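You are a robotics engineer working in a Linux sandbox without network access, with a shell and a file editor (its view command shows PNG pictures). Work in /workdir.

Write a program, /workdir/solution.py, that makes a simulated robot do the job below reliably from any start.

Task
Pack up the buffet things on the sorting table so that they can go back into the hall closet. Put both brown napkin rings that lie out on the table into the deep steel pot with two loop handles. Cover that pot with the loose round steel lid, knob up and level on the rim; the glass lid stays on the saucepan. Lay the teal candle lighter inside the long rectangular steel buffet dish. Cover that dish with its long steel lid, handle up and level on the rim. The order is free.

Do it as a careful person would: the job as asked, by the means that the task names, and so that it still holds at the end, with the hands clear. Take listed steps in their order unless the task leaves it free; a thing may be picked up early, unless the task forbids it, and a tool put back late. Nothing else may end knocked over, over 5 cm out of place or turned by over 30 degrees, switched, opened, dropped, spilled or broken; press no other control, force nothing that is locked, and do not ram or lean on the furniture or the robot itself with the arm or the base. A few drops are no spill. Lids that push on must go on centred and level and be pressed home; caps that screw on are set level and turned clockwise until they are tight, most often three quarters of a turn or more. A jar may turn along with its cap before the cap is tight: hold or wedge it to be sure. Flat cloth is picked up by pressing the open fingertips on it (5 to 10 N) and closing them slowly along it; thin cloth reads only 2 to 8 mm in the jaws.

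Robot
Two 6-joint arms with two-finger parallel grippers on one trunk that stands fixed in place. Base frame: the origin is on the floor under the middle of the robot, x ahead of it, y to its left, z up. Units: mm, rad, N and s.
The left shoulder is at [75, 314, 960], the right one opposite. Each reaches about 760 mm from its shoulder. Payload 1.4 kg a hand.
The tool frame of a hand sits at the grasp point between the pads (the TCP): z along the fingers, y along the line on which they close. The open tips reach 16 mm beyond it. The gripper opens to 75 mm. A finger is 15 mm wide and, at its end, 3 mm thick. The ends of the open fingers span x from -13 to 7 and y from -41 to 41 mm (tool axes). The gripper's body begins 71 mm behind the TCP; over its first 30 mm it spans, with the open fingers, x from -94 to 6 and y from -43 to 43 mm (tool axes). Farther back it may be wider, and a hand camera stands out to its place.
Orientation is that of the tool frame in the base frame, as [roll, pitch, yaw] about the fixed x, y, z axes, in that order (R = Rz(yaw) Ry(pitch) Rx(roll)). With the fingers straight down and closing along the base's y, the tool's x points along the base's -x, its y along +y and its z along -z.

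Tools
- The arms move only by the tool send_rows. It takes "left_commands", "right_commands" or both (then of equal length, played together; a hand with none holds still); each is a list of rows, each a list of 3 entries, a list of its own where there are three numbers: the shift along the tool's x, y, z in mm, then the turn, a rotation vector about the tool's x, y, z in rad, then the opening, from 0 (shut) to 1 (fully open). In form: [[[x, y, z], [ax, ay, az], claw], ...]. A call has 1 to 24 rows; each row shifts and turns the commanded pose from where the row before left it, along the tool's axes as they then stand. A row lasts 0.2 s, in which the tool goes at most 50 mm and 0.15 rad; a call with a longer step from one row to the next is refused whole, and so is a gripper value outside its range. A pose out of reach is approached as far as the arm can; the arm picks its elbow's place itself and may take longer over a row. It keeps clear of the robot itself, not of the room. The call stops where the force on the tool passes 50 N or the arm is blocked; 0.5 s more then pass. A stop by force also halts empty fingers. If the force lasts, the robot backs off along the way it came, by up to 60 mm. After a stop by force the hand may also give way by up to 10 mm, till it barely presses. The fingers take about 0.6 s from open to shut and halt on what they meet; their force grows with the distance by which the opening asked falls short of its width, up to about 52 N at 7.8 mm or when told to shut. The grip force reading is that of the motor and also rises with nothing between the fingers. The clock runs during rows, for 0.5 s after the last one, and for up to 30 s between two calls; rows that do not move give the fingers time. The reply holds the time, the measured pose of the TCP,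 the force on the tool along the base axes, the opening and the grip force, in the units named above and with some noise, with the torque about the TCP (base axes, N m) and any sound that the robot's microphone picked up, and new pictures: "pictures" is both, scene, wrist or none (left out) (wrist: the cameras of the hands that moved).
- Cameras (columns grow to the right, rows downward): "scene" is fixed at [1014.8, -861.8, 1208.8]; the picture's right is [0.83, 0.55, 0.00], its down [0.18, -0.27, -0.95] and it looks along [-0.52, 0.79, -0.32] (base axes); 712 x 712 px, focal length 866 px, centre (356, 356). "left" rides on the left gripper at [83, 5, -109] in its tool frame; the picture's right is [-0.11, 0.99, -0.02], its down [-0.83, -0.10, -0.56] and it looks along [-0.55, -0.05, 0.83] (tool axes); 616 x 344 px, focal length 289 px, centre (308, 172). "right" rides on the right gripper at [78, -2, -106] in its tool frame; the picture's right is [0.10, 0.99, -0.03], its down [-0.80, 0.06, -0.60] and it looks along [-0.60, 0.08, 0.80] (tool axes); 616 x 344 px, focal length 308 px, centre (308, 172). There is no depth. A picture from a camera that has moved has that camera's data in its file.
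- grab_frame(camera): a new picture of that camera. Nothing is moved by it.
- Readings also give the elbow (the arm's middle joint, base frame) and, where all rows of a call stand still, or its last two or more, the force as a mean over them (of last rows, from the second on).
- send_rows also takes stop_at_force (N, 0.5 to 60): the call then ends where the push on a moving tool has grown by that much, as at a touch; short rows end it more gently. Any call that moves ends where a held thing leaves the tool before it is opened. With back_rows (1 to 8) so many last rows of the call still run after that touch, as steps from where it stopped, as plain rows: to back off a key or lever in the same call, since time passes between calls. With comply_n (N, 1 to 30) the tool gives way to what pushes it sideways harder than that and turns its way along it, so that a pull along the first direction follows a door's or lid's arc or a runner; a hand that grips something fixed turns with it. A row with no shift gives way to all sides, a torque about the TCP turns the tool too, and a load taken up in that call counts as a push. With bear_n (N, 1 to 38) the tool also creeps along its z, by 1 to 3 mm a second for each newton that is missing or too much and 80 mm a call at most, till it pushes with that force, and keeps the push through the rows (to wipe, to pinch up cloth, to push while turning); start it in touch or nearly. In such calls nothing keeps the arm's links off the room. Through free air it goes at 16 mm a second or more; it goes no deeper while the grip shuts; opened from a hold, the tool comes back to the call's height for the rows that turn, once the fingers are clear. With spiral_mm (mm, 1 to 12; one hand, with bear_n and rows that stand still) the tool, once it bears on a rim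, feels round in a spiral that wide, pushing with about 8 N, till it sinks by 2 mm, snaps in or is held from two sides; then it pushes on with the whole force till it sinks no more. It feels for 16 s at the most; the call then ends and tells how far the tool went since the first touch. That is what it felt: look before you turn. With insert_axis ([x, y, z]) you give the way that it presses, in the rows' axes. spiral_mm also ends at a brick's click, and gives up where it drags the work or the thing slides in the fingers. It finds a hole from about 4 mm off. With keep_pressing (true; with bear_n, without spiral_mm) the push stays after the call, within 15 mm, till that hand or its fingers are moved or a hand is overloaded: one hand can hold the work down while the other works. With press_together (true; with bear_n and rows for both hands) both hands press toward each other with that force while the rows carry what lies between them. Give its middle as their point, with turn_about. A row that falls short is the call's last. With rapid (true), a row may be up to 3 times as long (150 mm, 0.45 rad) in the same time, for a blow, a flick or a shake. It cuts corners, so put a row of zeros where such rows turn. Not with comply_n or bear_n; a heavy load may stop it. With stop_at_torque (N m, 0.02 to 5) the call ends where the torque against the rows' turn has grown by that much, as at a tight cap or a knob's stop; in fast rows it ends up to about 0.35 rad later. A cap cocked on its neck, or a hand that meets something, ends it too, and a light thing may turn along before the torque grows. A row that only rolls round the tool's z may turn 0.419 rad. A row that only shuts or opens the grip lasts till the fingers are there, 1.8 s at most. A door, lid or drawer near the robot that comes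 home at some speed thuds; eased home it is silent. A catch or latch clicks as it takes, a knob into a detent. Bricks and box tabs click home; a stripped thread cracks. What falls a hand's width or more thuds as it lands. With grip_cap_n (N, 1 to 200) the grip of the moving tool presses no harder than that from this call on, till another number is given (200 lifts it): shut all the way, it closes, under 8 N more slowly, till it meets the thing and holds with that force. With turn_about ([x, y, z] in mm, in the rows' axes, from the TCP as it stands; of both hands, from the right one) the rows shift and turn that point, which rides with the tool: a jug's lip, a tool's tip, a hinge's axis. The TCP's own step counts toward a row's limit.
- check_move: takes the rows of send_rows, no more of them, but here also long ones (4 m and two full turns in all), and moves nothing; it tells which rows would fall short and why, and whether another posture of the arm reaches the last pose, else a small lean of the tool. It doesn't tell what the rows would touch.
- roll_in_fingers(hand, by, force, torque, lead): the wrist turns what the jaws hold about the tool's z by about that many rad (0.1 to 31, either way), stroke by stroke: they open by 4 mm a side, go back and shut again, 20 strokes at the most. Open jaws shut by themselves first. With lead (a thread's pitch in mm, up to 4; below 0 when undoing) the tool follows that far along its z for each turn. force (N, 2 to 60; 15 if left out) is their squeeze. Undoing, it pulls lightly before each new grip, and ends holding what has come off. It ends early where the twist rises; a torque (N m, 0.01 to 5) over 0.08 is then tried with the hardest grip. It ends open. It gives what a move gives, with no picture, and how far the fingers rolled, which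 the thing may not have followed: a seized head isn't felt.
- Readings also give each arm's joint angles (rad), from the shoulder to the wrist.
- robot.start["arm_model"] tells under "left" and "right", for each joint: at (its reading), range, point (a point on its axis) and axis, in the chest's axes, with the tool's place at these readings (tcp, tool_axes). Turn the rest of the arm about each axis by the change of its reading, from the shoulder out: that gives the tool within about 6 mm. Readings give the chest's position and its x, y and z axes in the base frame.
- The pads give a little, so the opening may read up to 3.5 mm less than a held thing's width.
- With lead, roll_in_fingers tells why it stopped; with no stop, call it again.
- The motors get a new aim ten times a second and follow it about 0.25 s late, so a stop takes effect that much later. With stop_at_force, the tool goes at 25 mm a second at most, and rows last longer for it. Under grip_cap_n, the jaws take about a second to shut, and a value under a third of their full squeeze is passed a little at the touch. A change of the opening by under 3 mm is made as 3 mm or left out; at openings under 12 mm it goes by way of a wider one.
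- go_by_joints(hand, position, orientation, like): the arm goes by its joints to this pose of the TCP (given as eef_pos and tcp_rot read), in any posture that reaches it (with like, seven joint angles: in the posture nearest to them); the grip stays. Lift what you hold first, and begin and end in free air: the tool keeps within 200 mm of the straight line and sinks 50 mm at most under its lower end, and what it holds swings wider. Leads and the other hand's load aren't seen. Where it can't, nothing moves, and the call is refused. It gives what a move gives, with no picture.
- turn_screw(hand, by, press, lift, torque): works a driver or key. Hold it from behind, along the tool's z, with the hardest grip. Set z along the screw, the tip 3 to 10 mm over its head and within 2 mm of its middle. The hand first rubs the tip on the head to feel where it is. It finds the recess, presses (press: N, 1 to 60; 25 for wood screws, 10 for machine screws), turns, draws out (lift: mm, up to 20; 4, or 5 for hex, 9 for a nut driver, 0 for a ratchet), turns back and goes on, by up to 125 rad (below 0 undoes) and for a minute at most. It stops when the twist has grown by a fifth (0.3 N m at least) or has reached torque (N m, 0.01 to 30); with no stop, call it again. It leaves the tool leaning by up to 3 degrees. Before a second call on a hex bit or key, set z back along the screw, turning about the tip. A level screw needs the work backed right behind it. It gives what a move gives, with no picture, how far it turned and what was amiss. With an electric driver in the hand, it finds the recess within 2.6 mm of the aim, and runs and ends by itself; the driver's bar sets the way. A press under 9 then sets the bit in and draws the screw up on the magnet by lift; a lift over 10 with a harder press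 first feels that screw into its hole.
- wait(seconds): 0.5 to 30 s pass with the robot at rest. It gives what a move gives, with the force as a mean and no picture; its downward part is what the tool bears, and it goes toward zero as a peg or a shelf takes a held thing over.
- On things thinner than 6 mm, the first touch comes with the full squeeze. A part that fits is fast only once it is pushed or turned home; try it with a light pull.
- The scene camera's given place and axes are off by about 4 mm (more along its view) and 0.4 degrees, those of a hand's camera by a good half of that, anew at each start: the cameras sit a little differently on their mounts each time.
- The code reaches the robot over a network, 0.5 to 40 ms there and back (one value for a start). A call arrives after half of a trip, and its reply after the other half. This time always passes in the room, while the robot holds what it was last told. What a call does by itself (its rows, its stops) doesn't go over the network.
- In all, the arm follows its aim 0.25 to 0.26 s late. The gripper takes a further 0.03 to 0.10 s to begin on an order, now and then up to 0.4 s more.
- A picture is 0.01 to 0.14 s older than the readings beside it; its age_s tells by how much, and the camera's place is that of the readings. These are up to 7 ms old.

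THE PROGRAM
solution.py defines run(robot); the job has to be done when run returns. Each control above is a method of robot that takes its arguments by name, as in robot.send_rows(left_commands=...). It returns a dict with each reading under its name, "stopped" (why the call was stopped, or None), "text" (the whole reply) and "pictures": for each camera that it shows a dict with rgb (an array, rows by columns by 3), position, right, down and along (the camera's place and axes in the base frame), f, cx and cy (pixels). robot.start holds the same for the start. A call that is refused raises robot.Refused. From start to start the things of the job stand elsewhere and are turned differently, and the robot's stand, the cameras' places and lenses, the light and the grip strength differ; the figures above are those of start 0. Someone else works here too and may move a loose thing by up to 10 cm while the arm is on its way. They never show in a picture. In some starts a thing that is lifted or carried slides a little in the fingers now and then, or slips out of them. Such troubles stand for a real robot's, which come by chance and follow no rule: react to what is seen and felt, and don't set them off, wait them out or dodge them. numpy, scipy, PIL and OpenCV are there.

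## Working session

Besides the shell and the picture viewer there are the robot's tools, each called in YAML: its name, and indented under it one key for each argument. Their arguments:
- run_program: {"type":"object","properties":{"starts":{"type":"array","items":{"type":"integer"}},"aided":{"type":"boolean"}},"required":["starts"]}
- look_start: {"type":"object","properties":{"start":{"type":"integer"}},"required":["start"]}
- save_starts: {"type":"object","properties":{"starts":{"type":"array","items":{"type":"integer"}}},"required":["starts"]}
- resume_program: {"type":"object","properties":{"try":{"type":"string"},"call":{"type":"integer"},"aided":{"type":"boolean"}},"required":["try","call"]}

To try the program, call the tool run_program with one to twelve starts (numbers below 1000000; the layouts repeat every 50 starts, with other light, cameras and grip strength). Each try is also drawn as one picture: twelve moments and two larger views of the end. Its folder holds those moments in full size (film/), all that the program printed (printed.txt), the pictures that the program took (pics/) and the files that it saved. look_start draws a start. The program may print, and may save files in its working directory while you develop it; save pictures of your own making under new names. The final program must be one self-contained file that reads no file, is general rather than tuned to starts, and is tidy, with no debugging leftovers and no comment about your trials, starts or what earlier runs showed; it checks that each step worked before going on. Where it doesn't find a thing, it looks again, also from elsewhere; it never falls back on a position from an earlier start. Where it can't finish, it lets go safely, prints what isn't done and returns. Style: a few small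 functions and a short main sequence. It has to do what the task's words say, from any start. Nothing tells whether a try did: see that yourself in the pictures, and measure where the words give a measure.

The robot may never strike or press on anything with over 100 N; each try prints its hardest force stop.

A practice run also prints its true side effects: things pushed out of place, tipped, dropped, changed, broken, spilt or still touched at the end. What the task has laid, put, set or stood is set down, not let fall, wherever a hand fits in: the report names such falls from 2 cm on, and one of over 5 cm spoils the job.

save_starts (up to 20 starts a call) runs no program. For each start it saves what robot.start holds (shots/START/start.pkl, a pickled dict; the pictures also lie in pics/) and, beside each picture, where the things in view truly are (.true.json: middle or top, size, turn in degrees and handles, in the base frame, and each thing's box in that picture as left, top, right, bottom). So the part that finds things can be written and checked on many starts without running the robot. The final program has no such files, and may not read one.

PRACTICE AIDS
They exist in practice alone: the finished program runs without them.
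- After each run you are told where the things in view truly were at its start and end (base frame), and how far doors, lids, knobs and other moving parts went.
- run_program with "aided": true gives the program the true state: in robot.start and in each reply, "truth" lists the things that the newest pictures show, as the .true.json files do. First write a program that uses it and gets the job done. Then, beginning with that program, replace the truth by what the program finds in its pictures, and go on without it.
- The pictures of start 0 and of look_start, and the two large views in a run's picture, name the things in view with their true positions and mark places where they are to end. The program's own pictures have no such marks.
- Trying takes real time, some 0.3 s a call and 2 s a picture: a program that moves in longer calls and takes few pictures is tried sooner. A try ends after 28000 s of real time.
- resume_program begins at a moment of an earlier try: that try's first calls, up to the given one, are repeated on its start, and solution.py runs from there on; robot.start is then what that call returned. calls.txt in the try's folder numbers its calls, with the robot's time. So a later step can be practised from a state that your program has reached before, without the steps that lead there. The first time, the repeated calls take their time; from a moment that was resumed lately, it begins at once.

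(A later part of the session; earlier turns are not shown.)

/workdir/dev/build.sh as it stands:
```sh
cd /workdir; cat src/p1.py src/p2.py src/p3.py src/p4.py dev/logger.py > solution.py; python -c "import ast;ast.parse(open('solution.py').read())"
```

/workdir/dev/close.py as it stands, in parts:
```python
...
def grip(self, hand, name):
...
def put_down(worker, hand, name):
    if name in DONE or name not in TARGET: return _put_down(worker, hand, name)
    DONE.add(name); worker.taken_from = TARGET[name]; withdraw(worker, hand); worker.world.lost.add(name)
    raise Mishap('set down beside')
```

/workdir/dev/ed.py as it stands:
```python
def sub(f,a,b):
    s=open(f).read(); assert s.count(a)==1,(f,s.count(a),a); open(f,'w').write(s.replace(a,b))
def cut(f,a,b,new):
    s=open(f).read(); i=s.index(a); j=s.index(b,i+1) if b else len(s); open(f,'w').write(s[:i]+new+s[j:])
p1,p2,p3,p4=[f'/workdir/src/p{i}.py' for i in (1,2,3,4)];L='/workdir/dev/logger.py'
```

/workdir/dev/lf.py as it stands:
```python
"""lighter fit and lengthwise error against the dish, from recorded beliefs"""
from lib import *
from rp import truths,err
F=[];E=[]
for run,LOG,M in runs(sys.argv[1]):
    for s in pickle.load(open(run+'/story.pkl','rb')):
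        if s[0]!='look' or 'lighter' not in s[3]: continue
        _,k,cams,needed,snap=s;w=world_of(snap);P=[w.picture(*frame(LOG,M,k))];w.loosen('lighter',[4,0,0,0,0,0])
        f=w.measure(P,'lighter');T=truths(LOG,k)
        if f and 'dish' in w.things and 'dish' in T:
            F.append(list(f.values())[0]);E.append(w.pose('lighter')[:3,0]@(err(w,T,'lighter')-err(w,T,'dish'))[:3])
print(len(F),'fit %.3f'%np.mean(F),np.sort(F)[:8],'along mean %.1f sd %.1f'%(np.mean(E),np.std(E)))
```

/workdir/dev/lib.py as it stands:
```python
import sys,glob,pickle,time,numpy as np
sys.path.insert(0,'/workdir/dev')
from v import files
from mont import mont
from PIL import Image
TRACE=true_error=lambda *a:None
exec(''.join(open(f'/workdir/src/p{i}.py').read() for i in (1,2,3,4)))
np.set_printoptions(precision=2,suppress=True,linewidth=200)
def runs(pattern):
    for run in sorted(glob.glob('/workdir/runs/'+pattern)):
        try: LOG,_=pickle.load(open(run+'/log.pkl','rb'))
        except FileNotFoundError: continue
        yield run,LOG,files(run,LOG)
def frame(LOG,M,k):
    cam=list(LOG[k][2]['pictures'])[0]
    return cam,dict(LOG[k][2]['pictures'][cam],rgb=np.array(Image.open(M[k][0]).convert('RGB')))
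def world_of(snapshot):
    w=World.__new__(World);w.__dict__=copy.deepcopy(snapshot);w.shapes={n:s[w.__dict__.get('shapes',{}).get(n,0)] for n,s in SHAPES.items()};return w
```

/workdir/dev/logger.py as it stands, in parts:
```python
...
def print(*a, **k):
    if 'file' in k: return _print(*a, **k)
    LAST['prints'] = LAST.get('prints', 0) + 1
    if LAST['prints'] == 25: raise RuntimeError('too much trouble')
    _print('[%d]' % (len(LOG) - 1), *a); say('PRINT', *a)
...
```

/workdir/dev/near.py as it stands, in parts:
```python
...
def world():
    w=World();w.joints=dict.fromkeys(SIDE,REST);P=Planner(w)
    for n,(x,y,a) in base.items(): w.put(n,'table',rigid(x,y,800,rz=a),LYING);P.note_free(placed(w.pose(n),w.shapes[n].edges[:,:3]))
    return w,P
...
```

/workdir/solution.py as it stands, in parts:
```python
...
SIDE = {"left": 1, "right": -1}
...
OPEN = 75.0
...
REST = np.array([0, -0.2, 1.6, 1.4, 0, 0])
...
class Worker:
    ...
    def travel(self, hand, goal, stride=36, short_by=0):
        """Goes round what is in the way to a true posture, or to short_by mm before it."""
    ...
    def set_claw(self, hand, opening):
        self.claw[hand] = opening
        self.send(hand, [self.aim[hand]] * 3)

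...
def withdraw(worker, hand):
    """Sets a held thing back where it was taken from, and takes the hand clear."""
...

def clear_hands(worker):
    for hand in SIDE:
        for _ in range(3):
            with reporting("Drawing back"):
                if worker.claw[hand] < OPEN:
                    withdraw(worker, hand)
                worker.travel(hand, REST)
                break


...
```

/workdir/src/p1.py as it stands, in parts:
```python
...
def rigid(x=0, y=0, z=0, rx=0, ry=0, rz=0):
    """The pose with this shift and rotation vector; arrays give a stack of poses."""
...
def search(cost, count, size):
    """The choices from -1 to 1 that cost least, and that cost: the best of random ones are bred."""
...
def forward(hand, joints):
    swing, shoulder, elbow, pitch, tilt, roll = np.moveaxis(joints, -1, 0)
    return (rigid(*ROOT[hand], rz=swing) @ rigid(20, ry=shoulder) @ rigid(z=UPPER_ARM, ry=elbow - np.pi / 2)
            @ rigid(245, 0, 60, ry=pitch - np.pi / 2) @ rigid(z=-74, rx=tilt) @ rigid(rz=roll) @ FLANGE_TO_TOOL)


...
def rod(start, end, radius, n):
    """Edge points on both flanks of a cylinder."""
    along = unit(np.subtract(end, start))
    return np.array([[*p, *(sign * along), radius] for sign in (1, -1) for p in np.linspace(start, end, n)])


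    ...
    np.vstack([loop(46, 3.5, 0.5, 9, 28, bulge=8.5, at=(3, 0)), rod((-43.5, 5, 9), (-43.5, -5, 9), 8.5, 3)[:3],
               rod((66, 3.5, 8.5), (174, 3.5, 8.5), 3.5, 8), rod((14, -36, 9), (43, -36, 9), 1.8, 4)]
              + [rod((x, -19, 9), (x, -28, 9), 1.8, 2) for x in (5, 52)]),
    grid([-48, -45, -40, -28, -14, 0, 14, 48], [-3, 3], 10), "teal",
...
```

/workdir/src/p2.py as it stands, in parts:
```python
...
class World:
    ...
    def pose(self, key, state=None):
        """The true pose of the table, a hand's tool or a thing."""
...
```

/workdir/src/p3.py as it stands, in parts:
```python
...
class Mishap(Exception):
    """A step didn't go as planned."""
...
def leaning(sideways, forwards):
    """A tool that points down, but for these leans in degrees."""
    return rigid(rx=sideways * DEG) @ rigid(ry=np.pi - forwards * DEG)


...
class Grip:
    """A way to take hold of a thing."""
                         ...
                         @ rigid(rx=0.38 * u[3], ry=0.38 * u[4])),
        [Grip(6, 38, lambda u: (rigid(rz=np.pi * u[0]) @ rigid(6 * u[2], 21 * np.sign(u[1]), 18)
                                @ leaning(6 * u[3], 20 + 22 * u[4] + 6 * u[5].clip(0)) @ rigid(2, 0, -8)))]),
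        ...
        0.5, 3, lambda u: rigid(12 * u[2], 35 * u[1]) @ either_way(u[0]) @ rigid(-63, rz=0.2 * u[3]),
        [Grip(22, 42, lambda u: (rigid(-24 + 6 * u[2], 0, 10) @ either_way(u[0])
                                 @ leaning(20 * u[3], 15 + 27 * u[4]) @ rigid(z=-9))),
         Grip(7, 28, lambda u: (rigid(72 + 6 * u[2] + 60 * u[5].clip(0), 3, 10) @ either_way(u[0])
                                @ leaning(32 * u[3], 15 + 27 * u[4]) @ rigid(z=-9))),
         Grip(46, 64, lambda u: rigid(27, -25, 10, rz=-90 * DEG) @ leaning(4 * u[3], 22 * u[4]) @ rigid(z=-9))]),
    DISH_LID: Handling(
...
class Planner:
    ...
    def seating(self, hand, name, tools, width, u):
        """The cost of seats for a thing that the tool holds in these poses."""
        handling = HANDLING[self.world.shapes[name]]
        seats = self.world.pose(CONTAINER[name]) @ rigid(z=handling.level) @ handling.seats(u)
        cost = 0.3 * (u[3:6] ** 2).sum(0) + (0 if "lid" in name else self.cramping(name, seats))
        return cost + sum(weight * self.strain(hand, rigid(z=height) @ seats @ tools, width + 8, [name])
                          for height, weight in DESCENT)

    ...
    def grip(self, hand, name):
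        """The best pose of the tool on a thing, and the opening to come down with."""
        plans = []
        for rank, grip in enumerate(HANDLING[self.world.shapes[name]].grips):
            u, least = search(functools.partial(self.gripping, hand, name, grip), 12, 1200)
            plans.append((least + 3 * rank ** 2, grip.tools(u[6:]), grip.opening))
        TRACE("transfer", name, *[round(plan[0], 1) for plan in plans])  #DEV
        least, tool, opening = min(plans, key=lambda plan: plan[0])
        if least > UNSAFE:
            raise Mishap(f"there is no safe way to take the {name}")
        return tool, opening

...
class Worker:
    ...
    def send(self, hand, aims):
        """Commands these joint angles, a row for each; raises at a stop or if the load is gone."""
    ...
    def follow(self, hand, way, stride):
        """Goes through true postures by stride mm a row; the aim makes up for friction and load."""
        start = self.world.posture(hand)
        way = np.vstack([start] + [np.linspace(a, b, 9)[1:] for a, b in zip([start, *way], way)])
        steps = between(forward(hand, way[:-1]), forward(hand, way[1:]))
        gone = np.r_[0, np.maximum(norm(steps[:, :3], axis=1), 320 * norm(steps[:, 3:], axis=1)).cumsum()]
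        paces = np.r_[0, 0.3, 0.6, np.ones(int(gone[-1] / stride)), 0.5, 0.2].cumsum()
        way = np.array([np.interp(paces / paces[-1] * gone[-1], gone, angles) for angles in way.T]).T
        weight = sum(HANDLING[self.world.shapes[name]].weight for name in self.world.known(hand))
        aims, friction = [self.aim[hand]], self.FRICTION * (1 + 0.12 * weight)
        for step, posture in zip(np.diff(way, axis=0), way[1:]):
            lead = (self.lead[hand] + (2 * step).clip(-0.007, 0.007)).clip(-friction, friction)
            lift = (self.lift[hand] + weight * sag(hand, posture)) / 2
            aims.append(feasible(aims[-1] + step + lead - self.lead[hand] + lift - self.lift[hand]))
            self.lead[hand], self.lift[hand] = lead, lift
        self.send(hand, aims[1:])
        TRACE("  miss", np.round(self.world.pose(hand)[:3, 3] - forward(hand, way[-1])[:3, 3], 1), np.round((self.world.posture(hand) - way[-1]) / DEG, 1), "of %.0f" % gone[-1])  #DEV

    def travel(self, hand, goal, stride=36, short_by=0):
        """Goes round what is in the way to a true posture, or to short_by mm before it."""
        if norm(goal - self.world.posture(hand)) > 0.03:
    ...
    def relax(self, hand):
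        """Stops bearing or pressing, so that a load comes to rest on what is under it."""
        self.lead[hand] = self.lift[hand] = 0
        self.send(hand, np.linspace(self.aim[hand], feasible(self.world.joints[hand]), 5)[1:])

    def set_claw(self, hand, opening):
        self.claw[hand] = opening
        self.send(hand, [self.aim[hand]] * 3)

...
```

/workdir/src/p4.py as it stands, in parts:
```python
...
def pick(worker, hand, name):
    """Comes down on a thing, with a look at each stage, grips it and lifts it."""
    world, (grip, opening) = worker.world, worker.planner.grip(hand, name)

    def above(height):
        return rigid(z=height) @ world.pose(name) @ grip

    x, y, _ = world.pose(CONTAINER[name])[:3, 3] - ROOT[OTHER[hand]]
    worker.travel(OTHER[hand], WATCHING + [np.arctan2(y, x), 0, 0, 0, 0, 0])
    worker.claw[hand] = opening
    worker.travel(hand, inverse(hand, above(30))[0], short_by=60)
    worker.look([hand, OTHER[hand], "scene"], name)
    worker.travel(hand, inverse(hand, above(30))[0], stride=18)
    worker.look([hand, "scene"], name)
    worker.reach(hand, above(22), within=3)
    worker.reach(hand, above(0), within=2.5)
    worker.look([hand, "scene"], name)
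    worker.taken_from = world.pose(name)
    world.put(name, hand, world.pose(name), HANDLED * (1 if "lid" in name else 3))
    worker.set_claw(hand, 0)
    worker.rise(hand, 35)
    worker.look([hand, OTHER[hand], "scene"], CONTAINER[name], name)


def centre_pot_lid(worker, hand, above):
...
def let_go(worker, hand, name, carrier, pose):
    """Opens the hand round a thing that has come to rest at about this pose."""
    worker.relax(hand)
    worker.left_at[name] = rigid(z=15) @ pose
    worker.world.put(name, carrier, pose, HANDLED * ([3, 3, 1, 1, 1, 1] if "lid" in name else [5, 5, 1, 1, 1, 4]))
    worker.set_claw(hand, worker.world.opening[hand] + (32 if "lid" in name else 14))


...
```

View /workdir/dev/m1.png

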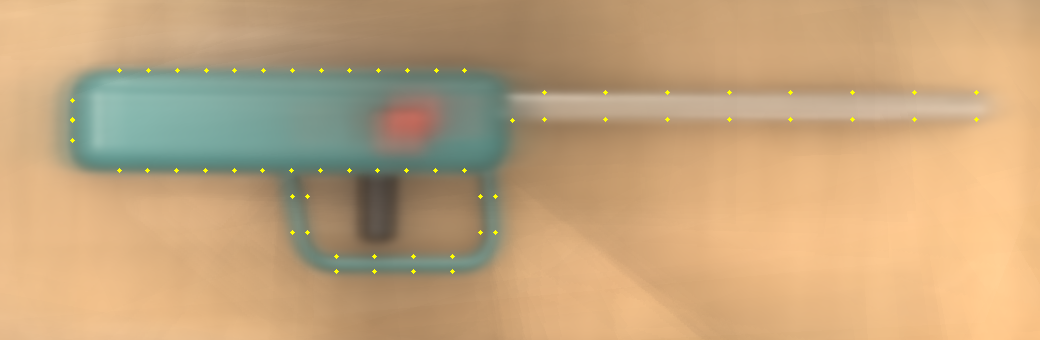

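```bash
cd /workdir/dev && export OMP_NUM_THREADS=1 OPENBLAS_NUM_THREADS=1 && python - <<'EOF'
from ed import *
sub(p1,'''rod((14, -36, 9), (43, -36, 9), 1.8, 4)]
              + [rod((x, -19, 9), (x, -28, 9), 1.8, 2) for x in (5, 52)]),''','''rod((14, -36, 9), (43, -36, 9), 2.2, 4),
               rod((3, -19, 9), (4.6, -28, 9), 2.2, 2), rod((53, -19, 9), (53, -28, 9), 2.2, 2)]),''')
sub(p3,"[Grip(22, 42,","[Grip(25, 42,")
sub(p3,"[Grip(6, 38,","[Grip(7, 38,")
sub(p3,"Grip(46, 64, lambda u: rigid(27, -25,","Grip(52, 74, lambda u: rigid(28, -25,")
sub(p3,"seats @ tools, width + 8, [name])","seats @ tools, width + 7, [name])")
sub(p3,'''"""The best pose of the tool on a thing, and the opening to come down with."""''','''"""The best grip on a thing, and the tool's pose in it."""''')
sub(p3,"plans.append((least + 3 * rank ** 2, grip.tools(u[6:]), grip.opening))","plans.append((least + 4 * rank ** 2, grip, grip.tools(u[6:])))")
sub(p3,"least, tool, opening = min(","least, grip, tool = min(")
sub(p3,"return tool, opening","return grip, tool")
sub(p4,"world, (grip, opening) =","world, (grip, tool) =")
sub(p4,"@ world.pose(name) @ grip\n","@ world.pose(name) @ tool\n")
sub(p4,"worker.claw[hand] = opening","worker.claw[hand] = grip.opening")
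sub(p4,'''    worker.set_claw(hand, 0)
''','''    worker.set_claw(hand, 0)
    if abs(world.opening[hand] - grip.width) > 8:
        let_go(worker, hand, name, "table", worker.taken_from)
        raise Mishap(f"the {name} was not gripped properly")
''')
EOF
python lf.py '020*' & python lf.py '017*'; wait; grep -n "set_claw" ../src/*.py
```

```text
54 fit 0.730 [0.01 0.19 0.33 0.35 0.39 0.46 0.46 0.6 ] along mean -4.0 sd 34.2
71 fit 0.760 [0.57 0.58 0.6  0.62 0.62 0.63 0.64 0.65] along mean -0.4 sd 3.5
../src/p3.py:289:    def set_claw(self, hand, opening):
../src/p4.py:149:    worker.set_claw(hand, 0)
../src/p4.py:175:    worker.set_claw(hand, worker.world.opening[hand] + (32 if "lid" in name else 14))
../src/p4.py:216:    worker.set_claw(hand, OPEN)
```

```bash
cd /workdir/dev && python - <<'EOF'
from ed import *
sub(p3,"        self.claw[hand] = opening\n","        self.claw[hand] = min(opening, OPEN)\n")
sub(p4,'''                if worker.claw[hand] < OPEN:
                    withdraw(worker, hand)
                worker.travel(hand, REST)
''','''                withdraw(worker, hand)
''')
sub(p4,'''def clear_hands(worker):
    for hand in SIDE:
''','''def clear_hands(worker):
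    for hand in sorted(SIDE, key=worker.claw.get):
''')
EOF
sh build.sh; cat close.py >> ../solution.py
```

```text
(no output)
```

run_program:
  starts: [122,84,103,117]
  aided: true

```text
start 122: the program ran to its end; ended at 863 s after 506 calls; force stops 0; side effects: none; picture: runs/021_start122/film.png
truly, at the start (base frame, mm): 
truly, at the end (base frame, mm): napkin ring middle [685.0, 332.0, 823.0], turned -87.0 degrees; pot lid middle [609.0, 186.0, 958.0], turned 27.0 degrees; cooking pot middle [610.0, 187.0, 871.0], turned -161.0 degrees; buffet dish lid middle [590.0, -64.0, 913.0], turned 2.0 degrees; buffet dish middle [589.0, -61.0, 842.0], turned 3.0 degrees
truly, parts that move: battery tester button slides from 0 (shut) to 8 (open) mm: -0 at the start, -0 to -0 on the way, -0 at the end; flashlight switch slides from 0 (shut) to 12 (open) mm: 0 at the start, 0 to 0 on the way, 0 at the end; lighter safety catch slides from 0 (shut) to 8 (open) mm: 0 at the start, 0 to 0 on the way, 0 at the end; lighter trigger slides from 0 (shut) to 8 (open) mm: -0 at the start, -0 to -0 on the way, -0 at the end; twenty-five watt bulb carton lid turns from 0 (shut) to 160 (open) degrees: 0.8 at the start, 0.8 to 0.8 on the way, 0.8 at the end
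[68] ring 1: the ring 1 is not between the fingers
[98] ring 1: the ring 1 is not between the fingers
[127] ring 1: the ring 1 is not between the fingers
[156] ring 1: the ring 1 is not between the fingers
[173] moved pot 
[201] ring 1: the ring 1 is not between the fingers
[230] ring 1: the ring 1 is not between the fingers
[315] lighter: the lighter was not gripped properly
[357] lighter: set down beside
[506] Not done: ring 1
[506] cpu 164 mem 516

start 84: the program ran to its end; ended at 639 s after 379 calls; force stops 0; side effects: none; picture: runs/021_start84/film.png
truly, at the start (base frame, mm): 
truly, at the end (base frame, mm): pot lid middle [518.0, 209.0, 953.0], turned 99.0 degrees; cooking pot middle [518.0, 209.0, 866.0], turned 21.0 degrees; buffet dish lid middle [542.0, 17.0, 909.0], turned 6.0 degrees; buffet dish middle [543.0, 18.0, 838.0], turned 6.0 degrees; cream cleanser flip lid middle [520.0, -492.0, 1016.0], turned to -0.0 degrees (shut 0.0, open 150.0); cream cleanser middle [520.0, -492.0, 908.0], turned 139.0 degrees
truly, parts that move: meter pointer turns from 0 (shut) to 70 (open) degrees: 0 at the start, 0 to 0 on the way, 0 at the end; battery tester button slides from 0 (shut) to 8 (open) mm: -0 at the start, -0 to -0 on the way, -0 at the end; cream cleanser flip lid turns from 0 (shut) to 150 (open) degrees: -0 at the start, -0 to -0 on the way, -0 at the end; lighter safety catch slides from 0 (shut) to 8 (open) mm: 0 at the start, 0 to 0 on the way, 0 at the end; lighter trigger slides from 0 (shut) to 8 (open) mm: -0 at the start, -0 to -0 on the way, -0 at the end; body lotion pump bottle pump slides from 0 (shut) to 13 (open) mm: -0 at the start, -0 to -0 on the way, -0 at the end; kitchen scale tare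 button slides from 0 (shut) to 2 (open) mm: -0 at the start, -0 to -0 on the way, -0 at the end; flashlight switch slides from 0 (shut) to 12 (open) mm: 0 at the start, 0 to 0 on the way, 0 at the end
[74] ring 1: set down beside
[130] ring 2: the ring 2 is not where it was
[138] moved ring 2  true-est [-2.3  7.4 -1.5] yaw 87.2 tilt 0/0.0
[200] lighter: the lighter is not between the fingers
[237] lighter: set down beside
[379] All packed.
[379] cpu 147 mem 506

start 103: the program ran to its end; ended at 616 s after 355 calls; force stops 0; side effects: none; picture: runs/021_start103/film.png
truly, at the start (base frame, mm): napkin ring middle [495.0, 283.0, 816.0], turned 56.0 degrees; napkin ring middle [589.0, 295.0, 816.0], turned 117.0 degrees; pot lid middle [501.0, 456.0, 828.0], turned 44.0 degrees; cooking pot middle [561.0, 140.0, 863.0], turned 10.0 degrees; candle lighter middle [573.0, -201.0, 812.0], turned 0.0 degrees; buffet dish lid middle [572.0, -420.0, 841.0], turned 100.0 degrees; buffet dish middle [572.0, -47.0, 835.0], turned 2.0 degrees; sticky label middle [551.0, -670.0, 805.0], turned -88.0 degrees; kitchen scale tare button middle [738.0, -571.0, 821.0], slid to -0.0 (shut 0.0, open 2.0)
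truly, at the end (base frame, mm): pot lid middle [634.0, 135.0, 949.0], turned -56.0 degrees; cooking pot middle [634.0, 135.0, 863.0], turned 10.0 degrees; buffet dish lid middle [573.0, -45.0, 906.0], turned -177.0 degrees; buffet dish middle [572.0, -47.0, 835.0], turned 2.0 degrees
truly, parts that move: kitchen scale tare button slides from 0 (shut) to 2 (open) mm: -0 at the start, -0 to -0 on the way, -0 at the end; battery tester button slides from 0 (shut) to 8 (open) mm: -0 at the start, -0 to -0 on the way, -0 at the end; lighter trigger slides from 0 (shut) to 8 (open) mm: -0 at the start, -0 to -0 on the way, -0 at the end; lighter safety catch slides from 0 (shut) to 8 (open) mm: 0 at the start, 0 to 0 on the way, 0 at the end; flashlight switch slides from 0 (shut) to 12 (open) mm: 0 at the start, 0 to 0 on the way, 0 at the end
[71] ring 1: set down beside
[84] moved pot  true-est [ 0.  -0.5 -0.3] yaw -4.2 tilt 0/0.0
[206] lighter: set down beside
[355] All packed.
[355] cpu 133 mem 494

start 117: the program ran to its end; ended at 689 s after 405 calls; force stops 0; side effects: none; picture: runs/021_start117/film.png
truly, at the start (base frame, mm): napkin ring middle [490.0, 271.0, 820.0], turned 79.0 degrees; napkin ring middle [602.0, 309.0, 820.0], turned 56.0 degrees; pot lid middle [542.0, 487.0, 831.0], turned -50.0 degrees; cooking pot middle [599.0, 124.0, 866.0], turned -15.0 degrees; candle lighter middle [562.0, -238.0, 815.0], turned -7.0 degrees; buffet dish lid middle [579.0, -400.0, 843.0], turned 12.0 degrees; buffet dish middle [582.0, -72.0, 837.0], turned -1.0 degrees; lighter trigger middle [525.0, -241.0, 814.0], slid to -0.0 (shut 0.0, open 8.0); medicine bottle middle [571.0, -582.0, 873.0], turned 14.0 degrees; lid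 middle [571.0, -582.0, 934.0], turned 14.0 degrees; battery middle [726.0, 220.0, 816.0], turned -111.0 degrees; battery middle [736.0, 246.0, 816.0], turned -111.0 degrees; small tray middle [741.0, 257.0, 811.0], turned -111.0 degrees; battery middle [747.0, 272.0, 816.0], turned -111.0 degrees; battery middle [757.0, 297.0, 816.0], turned -111.0 degrees; forty-five watt bulb middle [834.0, -172.0, 831.0], turned 163.0 degrees
truly, at the end (base frame, mm): pot lid middle [599.0, 124.0, 953.0], turned -126.0 degrees; cooking pot middle [599.0, 125.0, 866.0], turned -14.0 degrees; buffet dish lid middle [578.0, -72.0, 908.0], turned 0.0 degrees; buffet dish middle [582.0, -73.0, 837.0], turned -1.0 degrees; lid middle [571.0, -582.0, 934.0], turned 14.0 degrees
truly, parts that move: lighter trigger slides from 0 (shut) to 8 (open) mm: -0 at the start, -0 to -0 on the way, -0 at the end; battery tester button slides from 0 (shut) to 8 (open) mm: -0 at the start, -0 to -0 on the way, -0 at the end; flashlight switch slides from 0 (shut) to 12 (open) mm: 0 at the start, 0 to 0 on the way, 0 at the end; lighter safety catch slides from 0 (shut) to 8 (open) mm: 0 at the start, 0 to 0 on the way, 0 at the end; kitchen scale tare button slides from 0 (shut) to 2 (open) mm: -0 at the start, -0 to -0 on the way, -0 at the end; meter pointer turns from 0 (shut) to 70 (open) degrees: 0 at the start, 0 to 0 on the way, 0 at the end; table lamp switch slides from 0 (shut) to 14 (open) mm: 0 at the start, 0 to 0 on the way, 0 at the end; twenty-five watt bulb carton lid turns from 0 (shut) to 160 (open) degrees: 0.8 at the start, 0.8 to 0.8 on the way, 0.8 at the end
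[28] moved dish  true-est [-9.2 -2.9 -3.2] yaw -1.0 tilt 0/0.0
[77] ring 1: set down beside
[149] moved ring 2  true-est [-10.9  -2.3  -2.4] yaw 55.4 tilt 0/0.0
[233] lighter: set down beside
[299] dish lid: the dish lid is not between the fingers
[405] All packed.
[405] cpu 147 mem 519
```

```bash
cd /workdir && grep -v "sent\|miss\|route\|chk" runs/021_start122/trace.txt | head -75 | cut -c1-170; grep "find " runs/021_start122/trace.txt | cut -c1-150
```

```text
[5 5s] find pot lid scene 0.74 [544.41 481.26 800.  ] False False
[8 16s]    measure pot lid {'left': 0.79, 'scene': 0.83} [1.61] [3.5, 2.5]
[8 16s] LOOK pot lid True 
[8 16s] find ring 1 scene 0.66 [684.97 342.28 811.79] False False
[12 23s] better left ring 1 0.63 0.65 False
[12 23s] better scene ring 1 0.65 0.66 False
[12 23s]    measure ring 1 {'left': 0.63, 'scene': 0.74} [1.36] [0.1, 0.3]
[12 23s] LOOK ring 1 True 
[12 23s] find pot scene 0.52 [565.17 149.01 812.49] False False
[15 26s] better left pot 0.57 0.58 False
[15 26s]    measure pot {'left': 0.58, 'scene': 0.59} [1.16, 1.16, 1.09, 1.11] [0.9, 1.4]
[15 26s] LOOK pot True 
[15 26s] find ring 2 scene 0.59 [478.21 267.85 813.44] False False
[18 30s]    measure ring 2 {'left': 0.72, 'scene': 0.67} [1.38] [0.3, 0.7]
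[18 30s] LOOK ring 2 True 
[18 30s] find dish lid scene 0.57 [ 593.84 -361.94  813.57] False False
[22 39s] better scene dish lid 0.55 0.55 False
[22 39s]    measure dish lid {'right': 0.71, 'scene': 0.64} [1.34] [2.0, 0.7]
[22 39s] LOOK dish lid True 
[25 49s] find dish left 0.51 [605.16 -59.94 813.83] False False
[29 57s] better right dish 0.68 0.68 False
[29 57s] better scene dish 0.56 0.57 False
[29 57s]    measure dish {'right': 0.68, 'scene': 0.66} [1.32] [4.7, 6.0]
[29 57s] LOOK dish True 
[40 83s] find lighter right 0.81 [ 534.88 -209.94  810.94] False False
[44 91s]    measure lighter {'right': 0.75} [0.74] [0.2]
[44 91s] LOOK lighter True 
[48 101s]    measure pot {'scene': 0.6, 'left': 0.7} [1.28, 1.29, 1.23, 1.21] [0.4, 2.6]
[48 101s] LOOK pot True 
[51 105s]    measure ring 1 {'left': 0.76, 'scene': 0.71} [1.46] [0.6, 0.2]
[51 105s] LOOK ring 1 True 
[51 105s] placed ring 1 [-176.7 -137.7   -0.4] tilt 0.0 yaw 174.5
[51 105s] transfer ring 1 12.2
[56 113s]    measure ring 1 {'scene': 0.74} [0.73] [0.1]
[56 113s] LOOK ring 1 True 
[59 119s]    measure ring 1 {'scene': 0.74} [0.73] [0.0]
[59 119s] LOOK ring 1 True 
[67 130s]    measure ring 1 {'scene': 0.74} [0.73] [0.0]
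[67 130s] LOOK ring 1 True 
[68 132s] PRINT ring 1: the ring 1 is not between the fingers
[77 151s] find ring 1 left 0.62 [683.03 335.43 811.03] False False
[81 159s] better scene ring 1 0.62 0.67 False
[81 159s]    measure ring 1 {'left': 0.69, 'scene': 0.74} [1.43] [0.3, 0.3]
[81 159s] LOOK ring 1 True 
[81 159s] placed ring 1 [-176.8 -138.1   -0.3] tilt 0.0 yaw -122.5
[81 159s] transfer ring 1 12.1
[86 167s]    measure ring 1 {'scene': 0.75} [0.74] [0.0]
[86 167s] LOOK ring 1 True 
[89 172s] better left pot lid 0.43 0.46 False
[89 172s]    measure ring 1 {'scene': 0.74} [0.73] [0.0]
[89 172s] LOOK ring 1 True 
[97 182s] better left pot lid 0.46 0.48 False
[97 182s]    measure ring 1 {'scene': 0.74} [0.73] [0.0]
[97 182s] LOOK ring 1 True 
[98 184s] PRINT ring 1: the ring 1 is not between the fingers
[107 202s] find ring 1 left 0.62 [684.59 336.32 811.31] False False
[110 205s] better left ring 1 0.65 0.68 False
[110 205s] better scene ring 1 0.61 0.63 False
[110 205s]    measure ring 1 {'left': 0.7, 'scene': 0.71} [1.4] [0.3, 1.2]
[110 205s] LOOK ring 1 True 
[110 205s] placed ring 1 [-177.1 -137.6   -0.3] tilt 0.0 yaw 102.5
[110 205s] transfer ring 1 12.9
[115 213s]    measure ring 1 {'left': 0.66, 'scene': 0.76} [1.41] [1.7, 0.1]
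[115 213s] LOOK ring 1 True 
[118 219s]    measure ring 1 {'scene': 0.75} [0.74] [0.0]
[118 219s] LOOK ring 1 True 
[126 229s]    measure ring 1 {'scene': 0.73} [0.72] [0.0]
[126 229s] LOOK ring 1 True 
[127 231s] PRINT ring 1: the ring 1 is not between the fingers
[136 249s] find ring 1 left 0.69 [680.79 337.1  811.47] False False
[139 252s] better left ring 1 0.59 0.61 False
[139 252s]    measure ring 1 {'left': 0.62, 'scene': 0.75} [1.37] [0.1, 0.7]
[139 252s] LOOK ring 1 True 
[139 252s] placed ring 1 [-176.5 -137.3   -0.4] tilt 0.0 yaw 54.6
[139 252s] transfer ring 1 13.1
[5 5s] find pot lid scene 0.74 [544.41 481.26 800.  ] False False
[8 16s] find ring 1 scene 0.66 [684.97 342.28 811.79] False False
[12 23s] find pot scene 0.52 [565.17 149.01 812.49] False False
[15 26s] find ring 2 scene 0.59 [478.21 267.85 813.44] False False
[18 30s] find dish lid scene 0.57 [ 593.84 -361.94  813.57] False False
[25 49s] find dish left 0.51 [605.16 -59.94 813.83] False False
[40 83s] find lighter right 0.81 [ 534.88 -209.94  810.94] False False
[77 151s] find ring 1 left 0.62 [683.03 335.43 811.03] False False
[107 202s] find ring 1 left 0.62 [684.59 336.32 811.31] False False
[136 249s] find ring 1 left 0.69 [680.79 337.1  811.47] False False
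[165 295s] find ring 1 left 0.59 [683.34 337.16 811.59] False False
[210 376s] find ring 1 left 0.58 [688.74 332.09 814.97] False False
[240 425s] find ring 1 scene 0.56 [691.21 331.45 815.04] False False
[363 637s] find lighter right 0.65 [ 538.3  -165.24  813.96] False False
```

```bash
cd /workdir && grep "^\[5[2-9] \|^\[6[0-8] " runs/021_start122/trace.txt | grep -v chk | cut -c1-170; echo; grep "^\[29[5-9] \|^\[30[0-9] \|^\[31[0-5] " runs/021_start122/trace.txt | grep "miss\|transfer\|LOOK\|PRINT" | cut -c1-150; echo; grep "^\[18[0-9] \|^\[19[0-9] \|^\[20[0] " runs/021_start84/trace.txt | grep -v chk | cut -c1-170 | tail -32
```

```text
[52 110s] sent right [262.4, -112.8, 1096.8] lag [ 1.5  0.8 -3. ] [-0.1  0.5  0.3 -0.3  0.   0. ] F [0.1, -1.2, 2.8] open 75.1 
[52 110s]   miss [-0.5 -0.6  0.8] [ 0.1 -0.3  0.1  0.  -0.2 -0.1] of 277
[52 110s] route left 0.7
[53 113s] sent left [557.1, 335.3, 889.5] lag [-1.   1.9 -4.8] [ 0.2  0.6 -0.1  0.1 -0.   0. ] F [-3.3, -1.1, -0.8] open 38.0 
[53 113s]   miss [ 1.  -0.4  0.2] [ 0.1 -0.1  0.1 -0.3 -0.3  0.3] of 376
[56 113s]    measure ring 1 {'scene': 0.74} [0.73] [0.1]
[56 113s] LOOK ring 1 True 
[56 113s] route left 0.4
[57 119s] sent left [528.5, 339.2, 834.0] lag [ -1.5   4.  -10. ] [ 0.5  1.4 -0.4 -0.2 -0.2 -0.1] F [4.4, 0.0, 4.8] open 38.0 
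[57 119s]   miss [-4.6 -2.9  6. ] [-0.3 -8.1 14.9 -7.   0.2  0.1] of 237
[59 119s]    measure ring 1 {'scene': 0.74} [0.73] [0.0]
[59 119s] LOOK ring 1 True 
[60 121s] sent left [528.3, 339.7, 834.0] lag [ -0.5   6.1 -21.6] [ 0.5  2.   1.  -2.1  0.5 -0.4] F [4.3, 0.1, 7.8] open 38.0 
[60 121s]   miss [-6.1 -2.6 12.1] [ 0.  -8.  13.5 -5.5 -0.7 -0. ] of 14
[61 123s] sent left [527.7, 340.2, 833.7] lag [  1.5   9.3 -33.1] [ 0.5  3.1  1.4 -3.8  1.7 -0.3] F [5.6, -1.2, 11.2] open 37.8 
[61 123s]   miss [-6.7 -2.1 11.7] [ 0.  -7.8 13.1 -5.1 -0.5 -0. ] of 14
[62 124s] sent left [528.1, 340.4, 833.2] lag [  3.3  10.4 -43.9] [ 0.4  4.9  0.1 -4.3  2.1 -0.5] F [-5.9, -2.5, 11.9] open 37.8 
[62 124s]   miss [-6.3 -1.9 11.3] [ 0.  -8.4 14.5 -6.1 -0.5  0.2] of 14
[63 126s] sent left [528.1, 340.8, 831.7] lag [  5.8  10.9 -70.1] [ 0.3  7.1  1.6 -8.1  2.3 -1.1] F [0.6, -1.3, 21.6] open 37.6 
[63 126s]   miss [-9.6 -1.9 26.5] [ 0.  -9.4 13.  -3.4 -0.2  0.2] of 30
[64 128s] sent left [527.9, 340.6, 830.8] lag [  8.   12.  -95.5] [  0.3   9.5   2.3 -11.7   2.4  -1.3] F [-7.4, -1.7, 27.3] open 37.6 
[64 128s]   miss [-9.7 -2.2 25.6] [-0.1 -8.9 12.2 -2.9 -0.1  0.2] of 28
[65 130s] sent left [525.3, 340.4, 825.0] lag [  12.    14.2 -115.2] [  0.5   9.7   6.  -17.3   2.5  -1.4] F [-6.3, -1.9, 33.5] open 37.6 
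[65 130s]   miss [-12.1  -2.3  19.6] [-0.  -6.2  8.5 -0.5 -0.1  0.1] of 28
[67 130s]    measure ring 1 {'scene': 0.74} [0.73] [0.0]
[67 130s] LOOK ring 1 True 
[68 132s] sent left [520.4, 354.6, 823.1] lag [  16.9   -0.  -113.3] [ -0.4  10.2   4.6 -17.1   0.3  -0.5] F [-6.2, 0.4, 33.2] open 0.0 
[68 132s] PRINT ring 1: the ring 1 is not between the fingers

[296 532s]   miss [ 1.7 -1.8  6. ] [-0.3 -0.6 -0.3 -0.3  0.1 -0.2] of 801
[298 532s] LOOK lighter True  true-est [-0.2  6.  -4.9] yaw 0.6 tilt 0/0.0
[298 532s] transfer lighter 1563.4 1616.9 27.1
[299 537s]   miss [ 0.9  0.7 -0.3] [ 0.2  0.3 -0.2  0.2  0.  -0. ] of 235
[300 540s]   miss [-1.5  1.4  2.2] [ 0.2 -1.1  1.6 -0.9  0.  -0.1] of 131
[303 540s] LOOK lighter True  true-est [ 0.3  5.4 -5. ] yaw 0.6 tilt 0/0.0
[304 543s]   miss [ 0.  -1.7 -2.7] [-0.1 -5.9 12.4 -7.1 -0.4  0.2] of 76
[306 543s] LOOK lighter True  true-est [-1.6  4.4 -5. ] yaw 0.4 tilt 0/0.0
[307 545s]   miss [-7.4 -0.1 -6.6] [-0.  -6.  13.7 -6.3  0.1 -0.3] of 8
[308 547s]   miss [-4.6  0.5 -0.4] [ 0.  -6.9 14.1 -7.1  0.2  0.3] of 10
[309 548s]   miss [-5.8  0.4  1.8] [ 0.  -7.  13.7 -6.3  0.1 -0.1] of 5
[310 550s]   miss [0.8 0.  4.5] [ 0.1 -0.6  0.2  0.  -0.3 -0.2] of 25
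[312 550s] LOOK lighter True  true-est [-2.3  4.4 -4.9] yaw 0.4 tilt 0/0.0
[315 555s] PRINT lighter: the lighter was not gripped properly

[182 322s] route left 0.6
[183 326s] sent left [300.2, 306.2, 1078.2] lag [-2.   0.2  0.1] [ 0.3 -0.7  0.6 -0.2 -0.4 -0.5] F [3.8, -1.8, 3.7] open 74.9 
[183 326s]   miss [ 2.  -0.5  0.8] [-0.  -0.1 -0.  -0.5  0.1  0.7] of 293
[183 326s] route right 0.6
[184 330s] sent right [493.9, -121.9, 1044.4] lag [ 0.6  0.9 -1.2] [ 0.2  0.9 -1.2  0.8 -0.4  0.2] F [-8.9, -7.0, -5.0] open 75.0 
[184 330s]   miss [-1.5  0.9  1.4] [ 0.1 -0.6  0.7 -0.4  0.1 -0.2] of 451
[186 330s]    measure lighter {'right': 0.86} [0.85] [0.5]
[186 330s] LOOK lighter True  true-est [-1.4  1.6 -2.6] yaw 0.4 tilt 0/0.0
[186 330s] placed lighter [ 67.2 122.7  -0.3] tilt 0.1 yaw 177.1
[186 330s] transfer lighter 1546.1 511.5 27.3
[186 330s] route left 0.3
[187 336s] sent left [300.9, 165.2, 1092.0] lag [-0.8 -1.1 -1.3] [-0.3 -0.6  0.9 -0.8  0.1  0.1] F [0.4, -1.8, 2.5] open 74.9 
[187 336s]   miss [-1.8  0.5  1.6] [ 0.1 -0.1 -0.4  0.6 -0.5 -0.6] of 210
[187 336s] route right 0.9
[188 342s] sent right [507.7, -124.5, 925.7] lag   F [-1.3, 0.7, -0.1] open 75.0 
[189 343s] sent right [509.8, -125.9, 925.7] lag [-0.  -0.8 -4.6] [-0.2  0.4  0.4 -0.2  0.4 -0.6] F [1.2, 0.5, 1.2] open 75.0 
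[189 343s]   miss [-0.6 -0.8 -0. ] [-0.   0.5 -1.   1.  -0.2  0.2] of 827
[192 343s]    measure lighter {'right': 0.82} [0.81] [1.0]
[192 343s] LOOK lighter True  true-est [-0.1  2.6 -2.5] yaw 0.5 tilt 0/0.0
[192 343s] route right 0.5
[193 348s] sent right [533.9, -140.9, 864.4] lag [-0.7 -0.5 -5.8] [-0.2  1.  -0.4  0.3  0.5 -0.1] F [1.8, 0.2, 2.6] open 75.0 
[193 348s]   miss [ 2.  -0.2  0.9] [-0.  -0.6  0.9 -1.1 -0.1 -0.5] of 138
[195 348s]    measure lighter {'right': 0.84} [0.83] [0.8]
[195 348s] LOOK lighter True  true-est [-0.   2.4 -2.5] yaw 0.5 tilt 0/0.0
[196 350s] sent right [531.4, -140.7, 853.3] lag [-1.7  1.2 -4.9] [ 0.   0.4  0.4 -0.4  0.4  0.1] F [-0.8, 0.7, 0.8] open 75.0 
[196 350s]   miss [-0.2 -0.5 -0.9] [-0.1  0.6 -0.8  0.7  0.1  0.4] of 10
[197 351s] sent right [532.2, -139.2, 835.0] lag [-2.4  1.2 -7.8] [ 0.1  0.6  0.6 -0.5  0.2 -0.7] F [0.6, -0.1, 0.5] open 75.0 
[197 351s]   miss [0.5 1.  2.6] [ 0.1 -0.2 -0.2  0.1  0.1  0.2] of 21
[199 351s]    measure lighter {'right': 0.87} [0.86] [1.3]
[199 351s] LOOK lighter True  true-est [ 0.3  2.2 -2.4] yaw 0.3 tilt 0/0.0
[200 353s] sent right [531.6, -137.9, 832.2] lag [-1.8 -0.1 -5. ] [ 0.   0.6  0.   0.1 -0.  -0.1] F [-1.7, -1.3, 0.3] open 0.0 
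[200 353s] PRINT lighter: the lighter is not between the fingers
```

```bash
cd /workdir && python - <<'EOF'
import glob,re,numpy as np
L=[]
for f in sorted(glob.glob('runs/01[5-8]*/trace.txt')+glob.glob('runs/020*/trace.txt')):
    for l in open(f):
        m=re.search(r'sent .* lag \[([^\]]*)\]',l)
        if m: L.append((np.linalg.norm(np.array(m.group(1).split(),float)),f[5:17],l[:5],l[l.index(' F '):].strip()))
L.sort();print(len(L),L[len(L)//2][0],L[int(len(L)*.99)][0])
for l in L[-10:]: print('%.0f'%l[0],*l[1:])
EOF
```

```text
4420 3.992492955535426 28.992930172716246
38 016_start104 [223  F [4.0, 3.7, -1.4] open 9.2
39 018_start112 [186  F [-1.5, -0.6, -6.8] open 9.5
39 020_start34/ [70 1 F [-3.4, 1.1, 10.3] open 5.9
43 016_start104 [225  F [8.2, 5.0, -2.1] open 9.2
44 020_start85/ [182  F [1.7, -0.7, 4.9] open 37.8
45 016_start104 [224  F [7.7, 3.9, -2.3] open 9.2
46 017_start23/ [123  F [2.5, -1.5, 6.9] open 8.0
50 016_start104 [211  F [6.0, 0.0, -5.1] open 9.2
58 020_start85/ [183  F [-3.7, -0.2, 8.5] open 37.8
58 020_start85/ [186  F [-1.3, 0.5, 8.0] open 7.3
```

```bash
cd /workdir/dev && python - <<'EOF'
from ed import *
sub(p3,'''        self.send(hand, aims[1:])
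''','''        self.send(hand, aims[1:])
        if (forward(hand, self.world.joints[hand]) - forward(hand, self.aim[hand]))[2, 3] > 55:
            self.relax(hand)
            raise Mishap(f"the {hand} hand has come down on something")
''')
sub(p3,"@ leaning(32 * u[3], 15 + 27 * u[4]) @ rigid(z=-9))),","@ leaning(32 * u[3], 15 + 27 * u[4]) @ rigid(z=-6.5))),")
sub(p3,"@ leaning(4 * u[3], 22 * u[4]) @ rigid(z=-9))]),","@ leaning(2 * u[3], 22 * u[4]) @ rigid(z=-5))]),")
sub(p3,"Grip(52, 74,","Grip(52, OPEN,")
EOF
sh build.sh; awk 'length>120' ../src/*.py | grep -v '#DEV'
```

```text
(no output)
```

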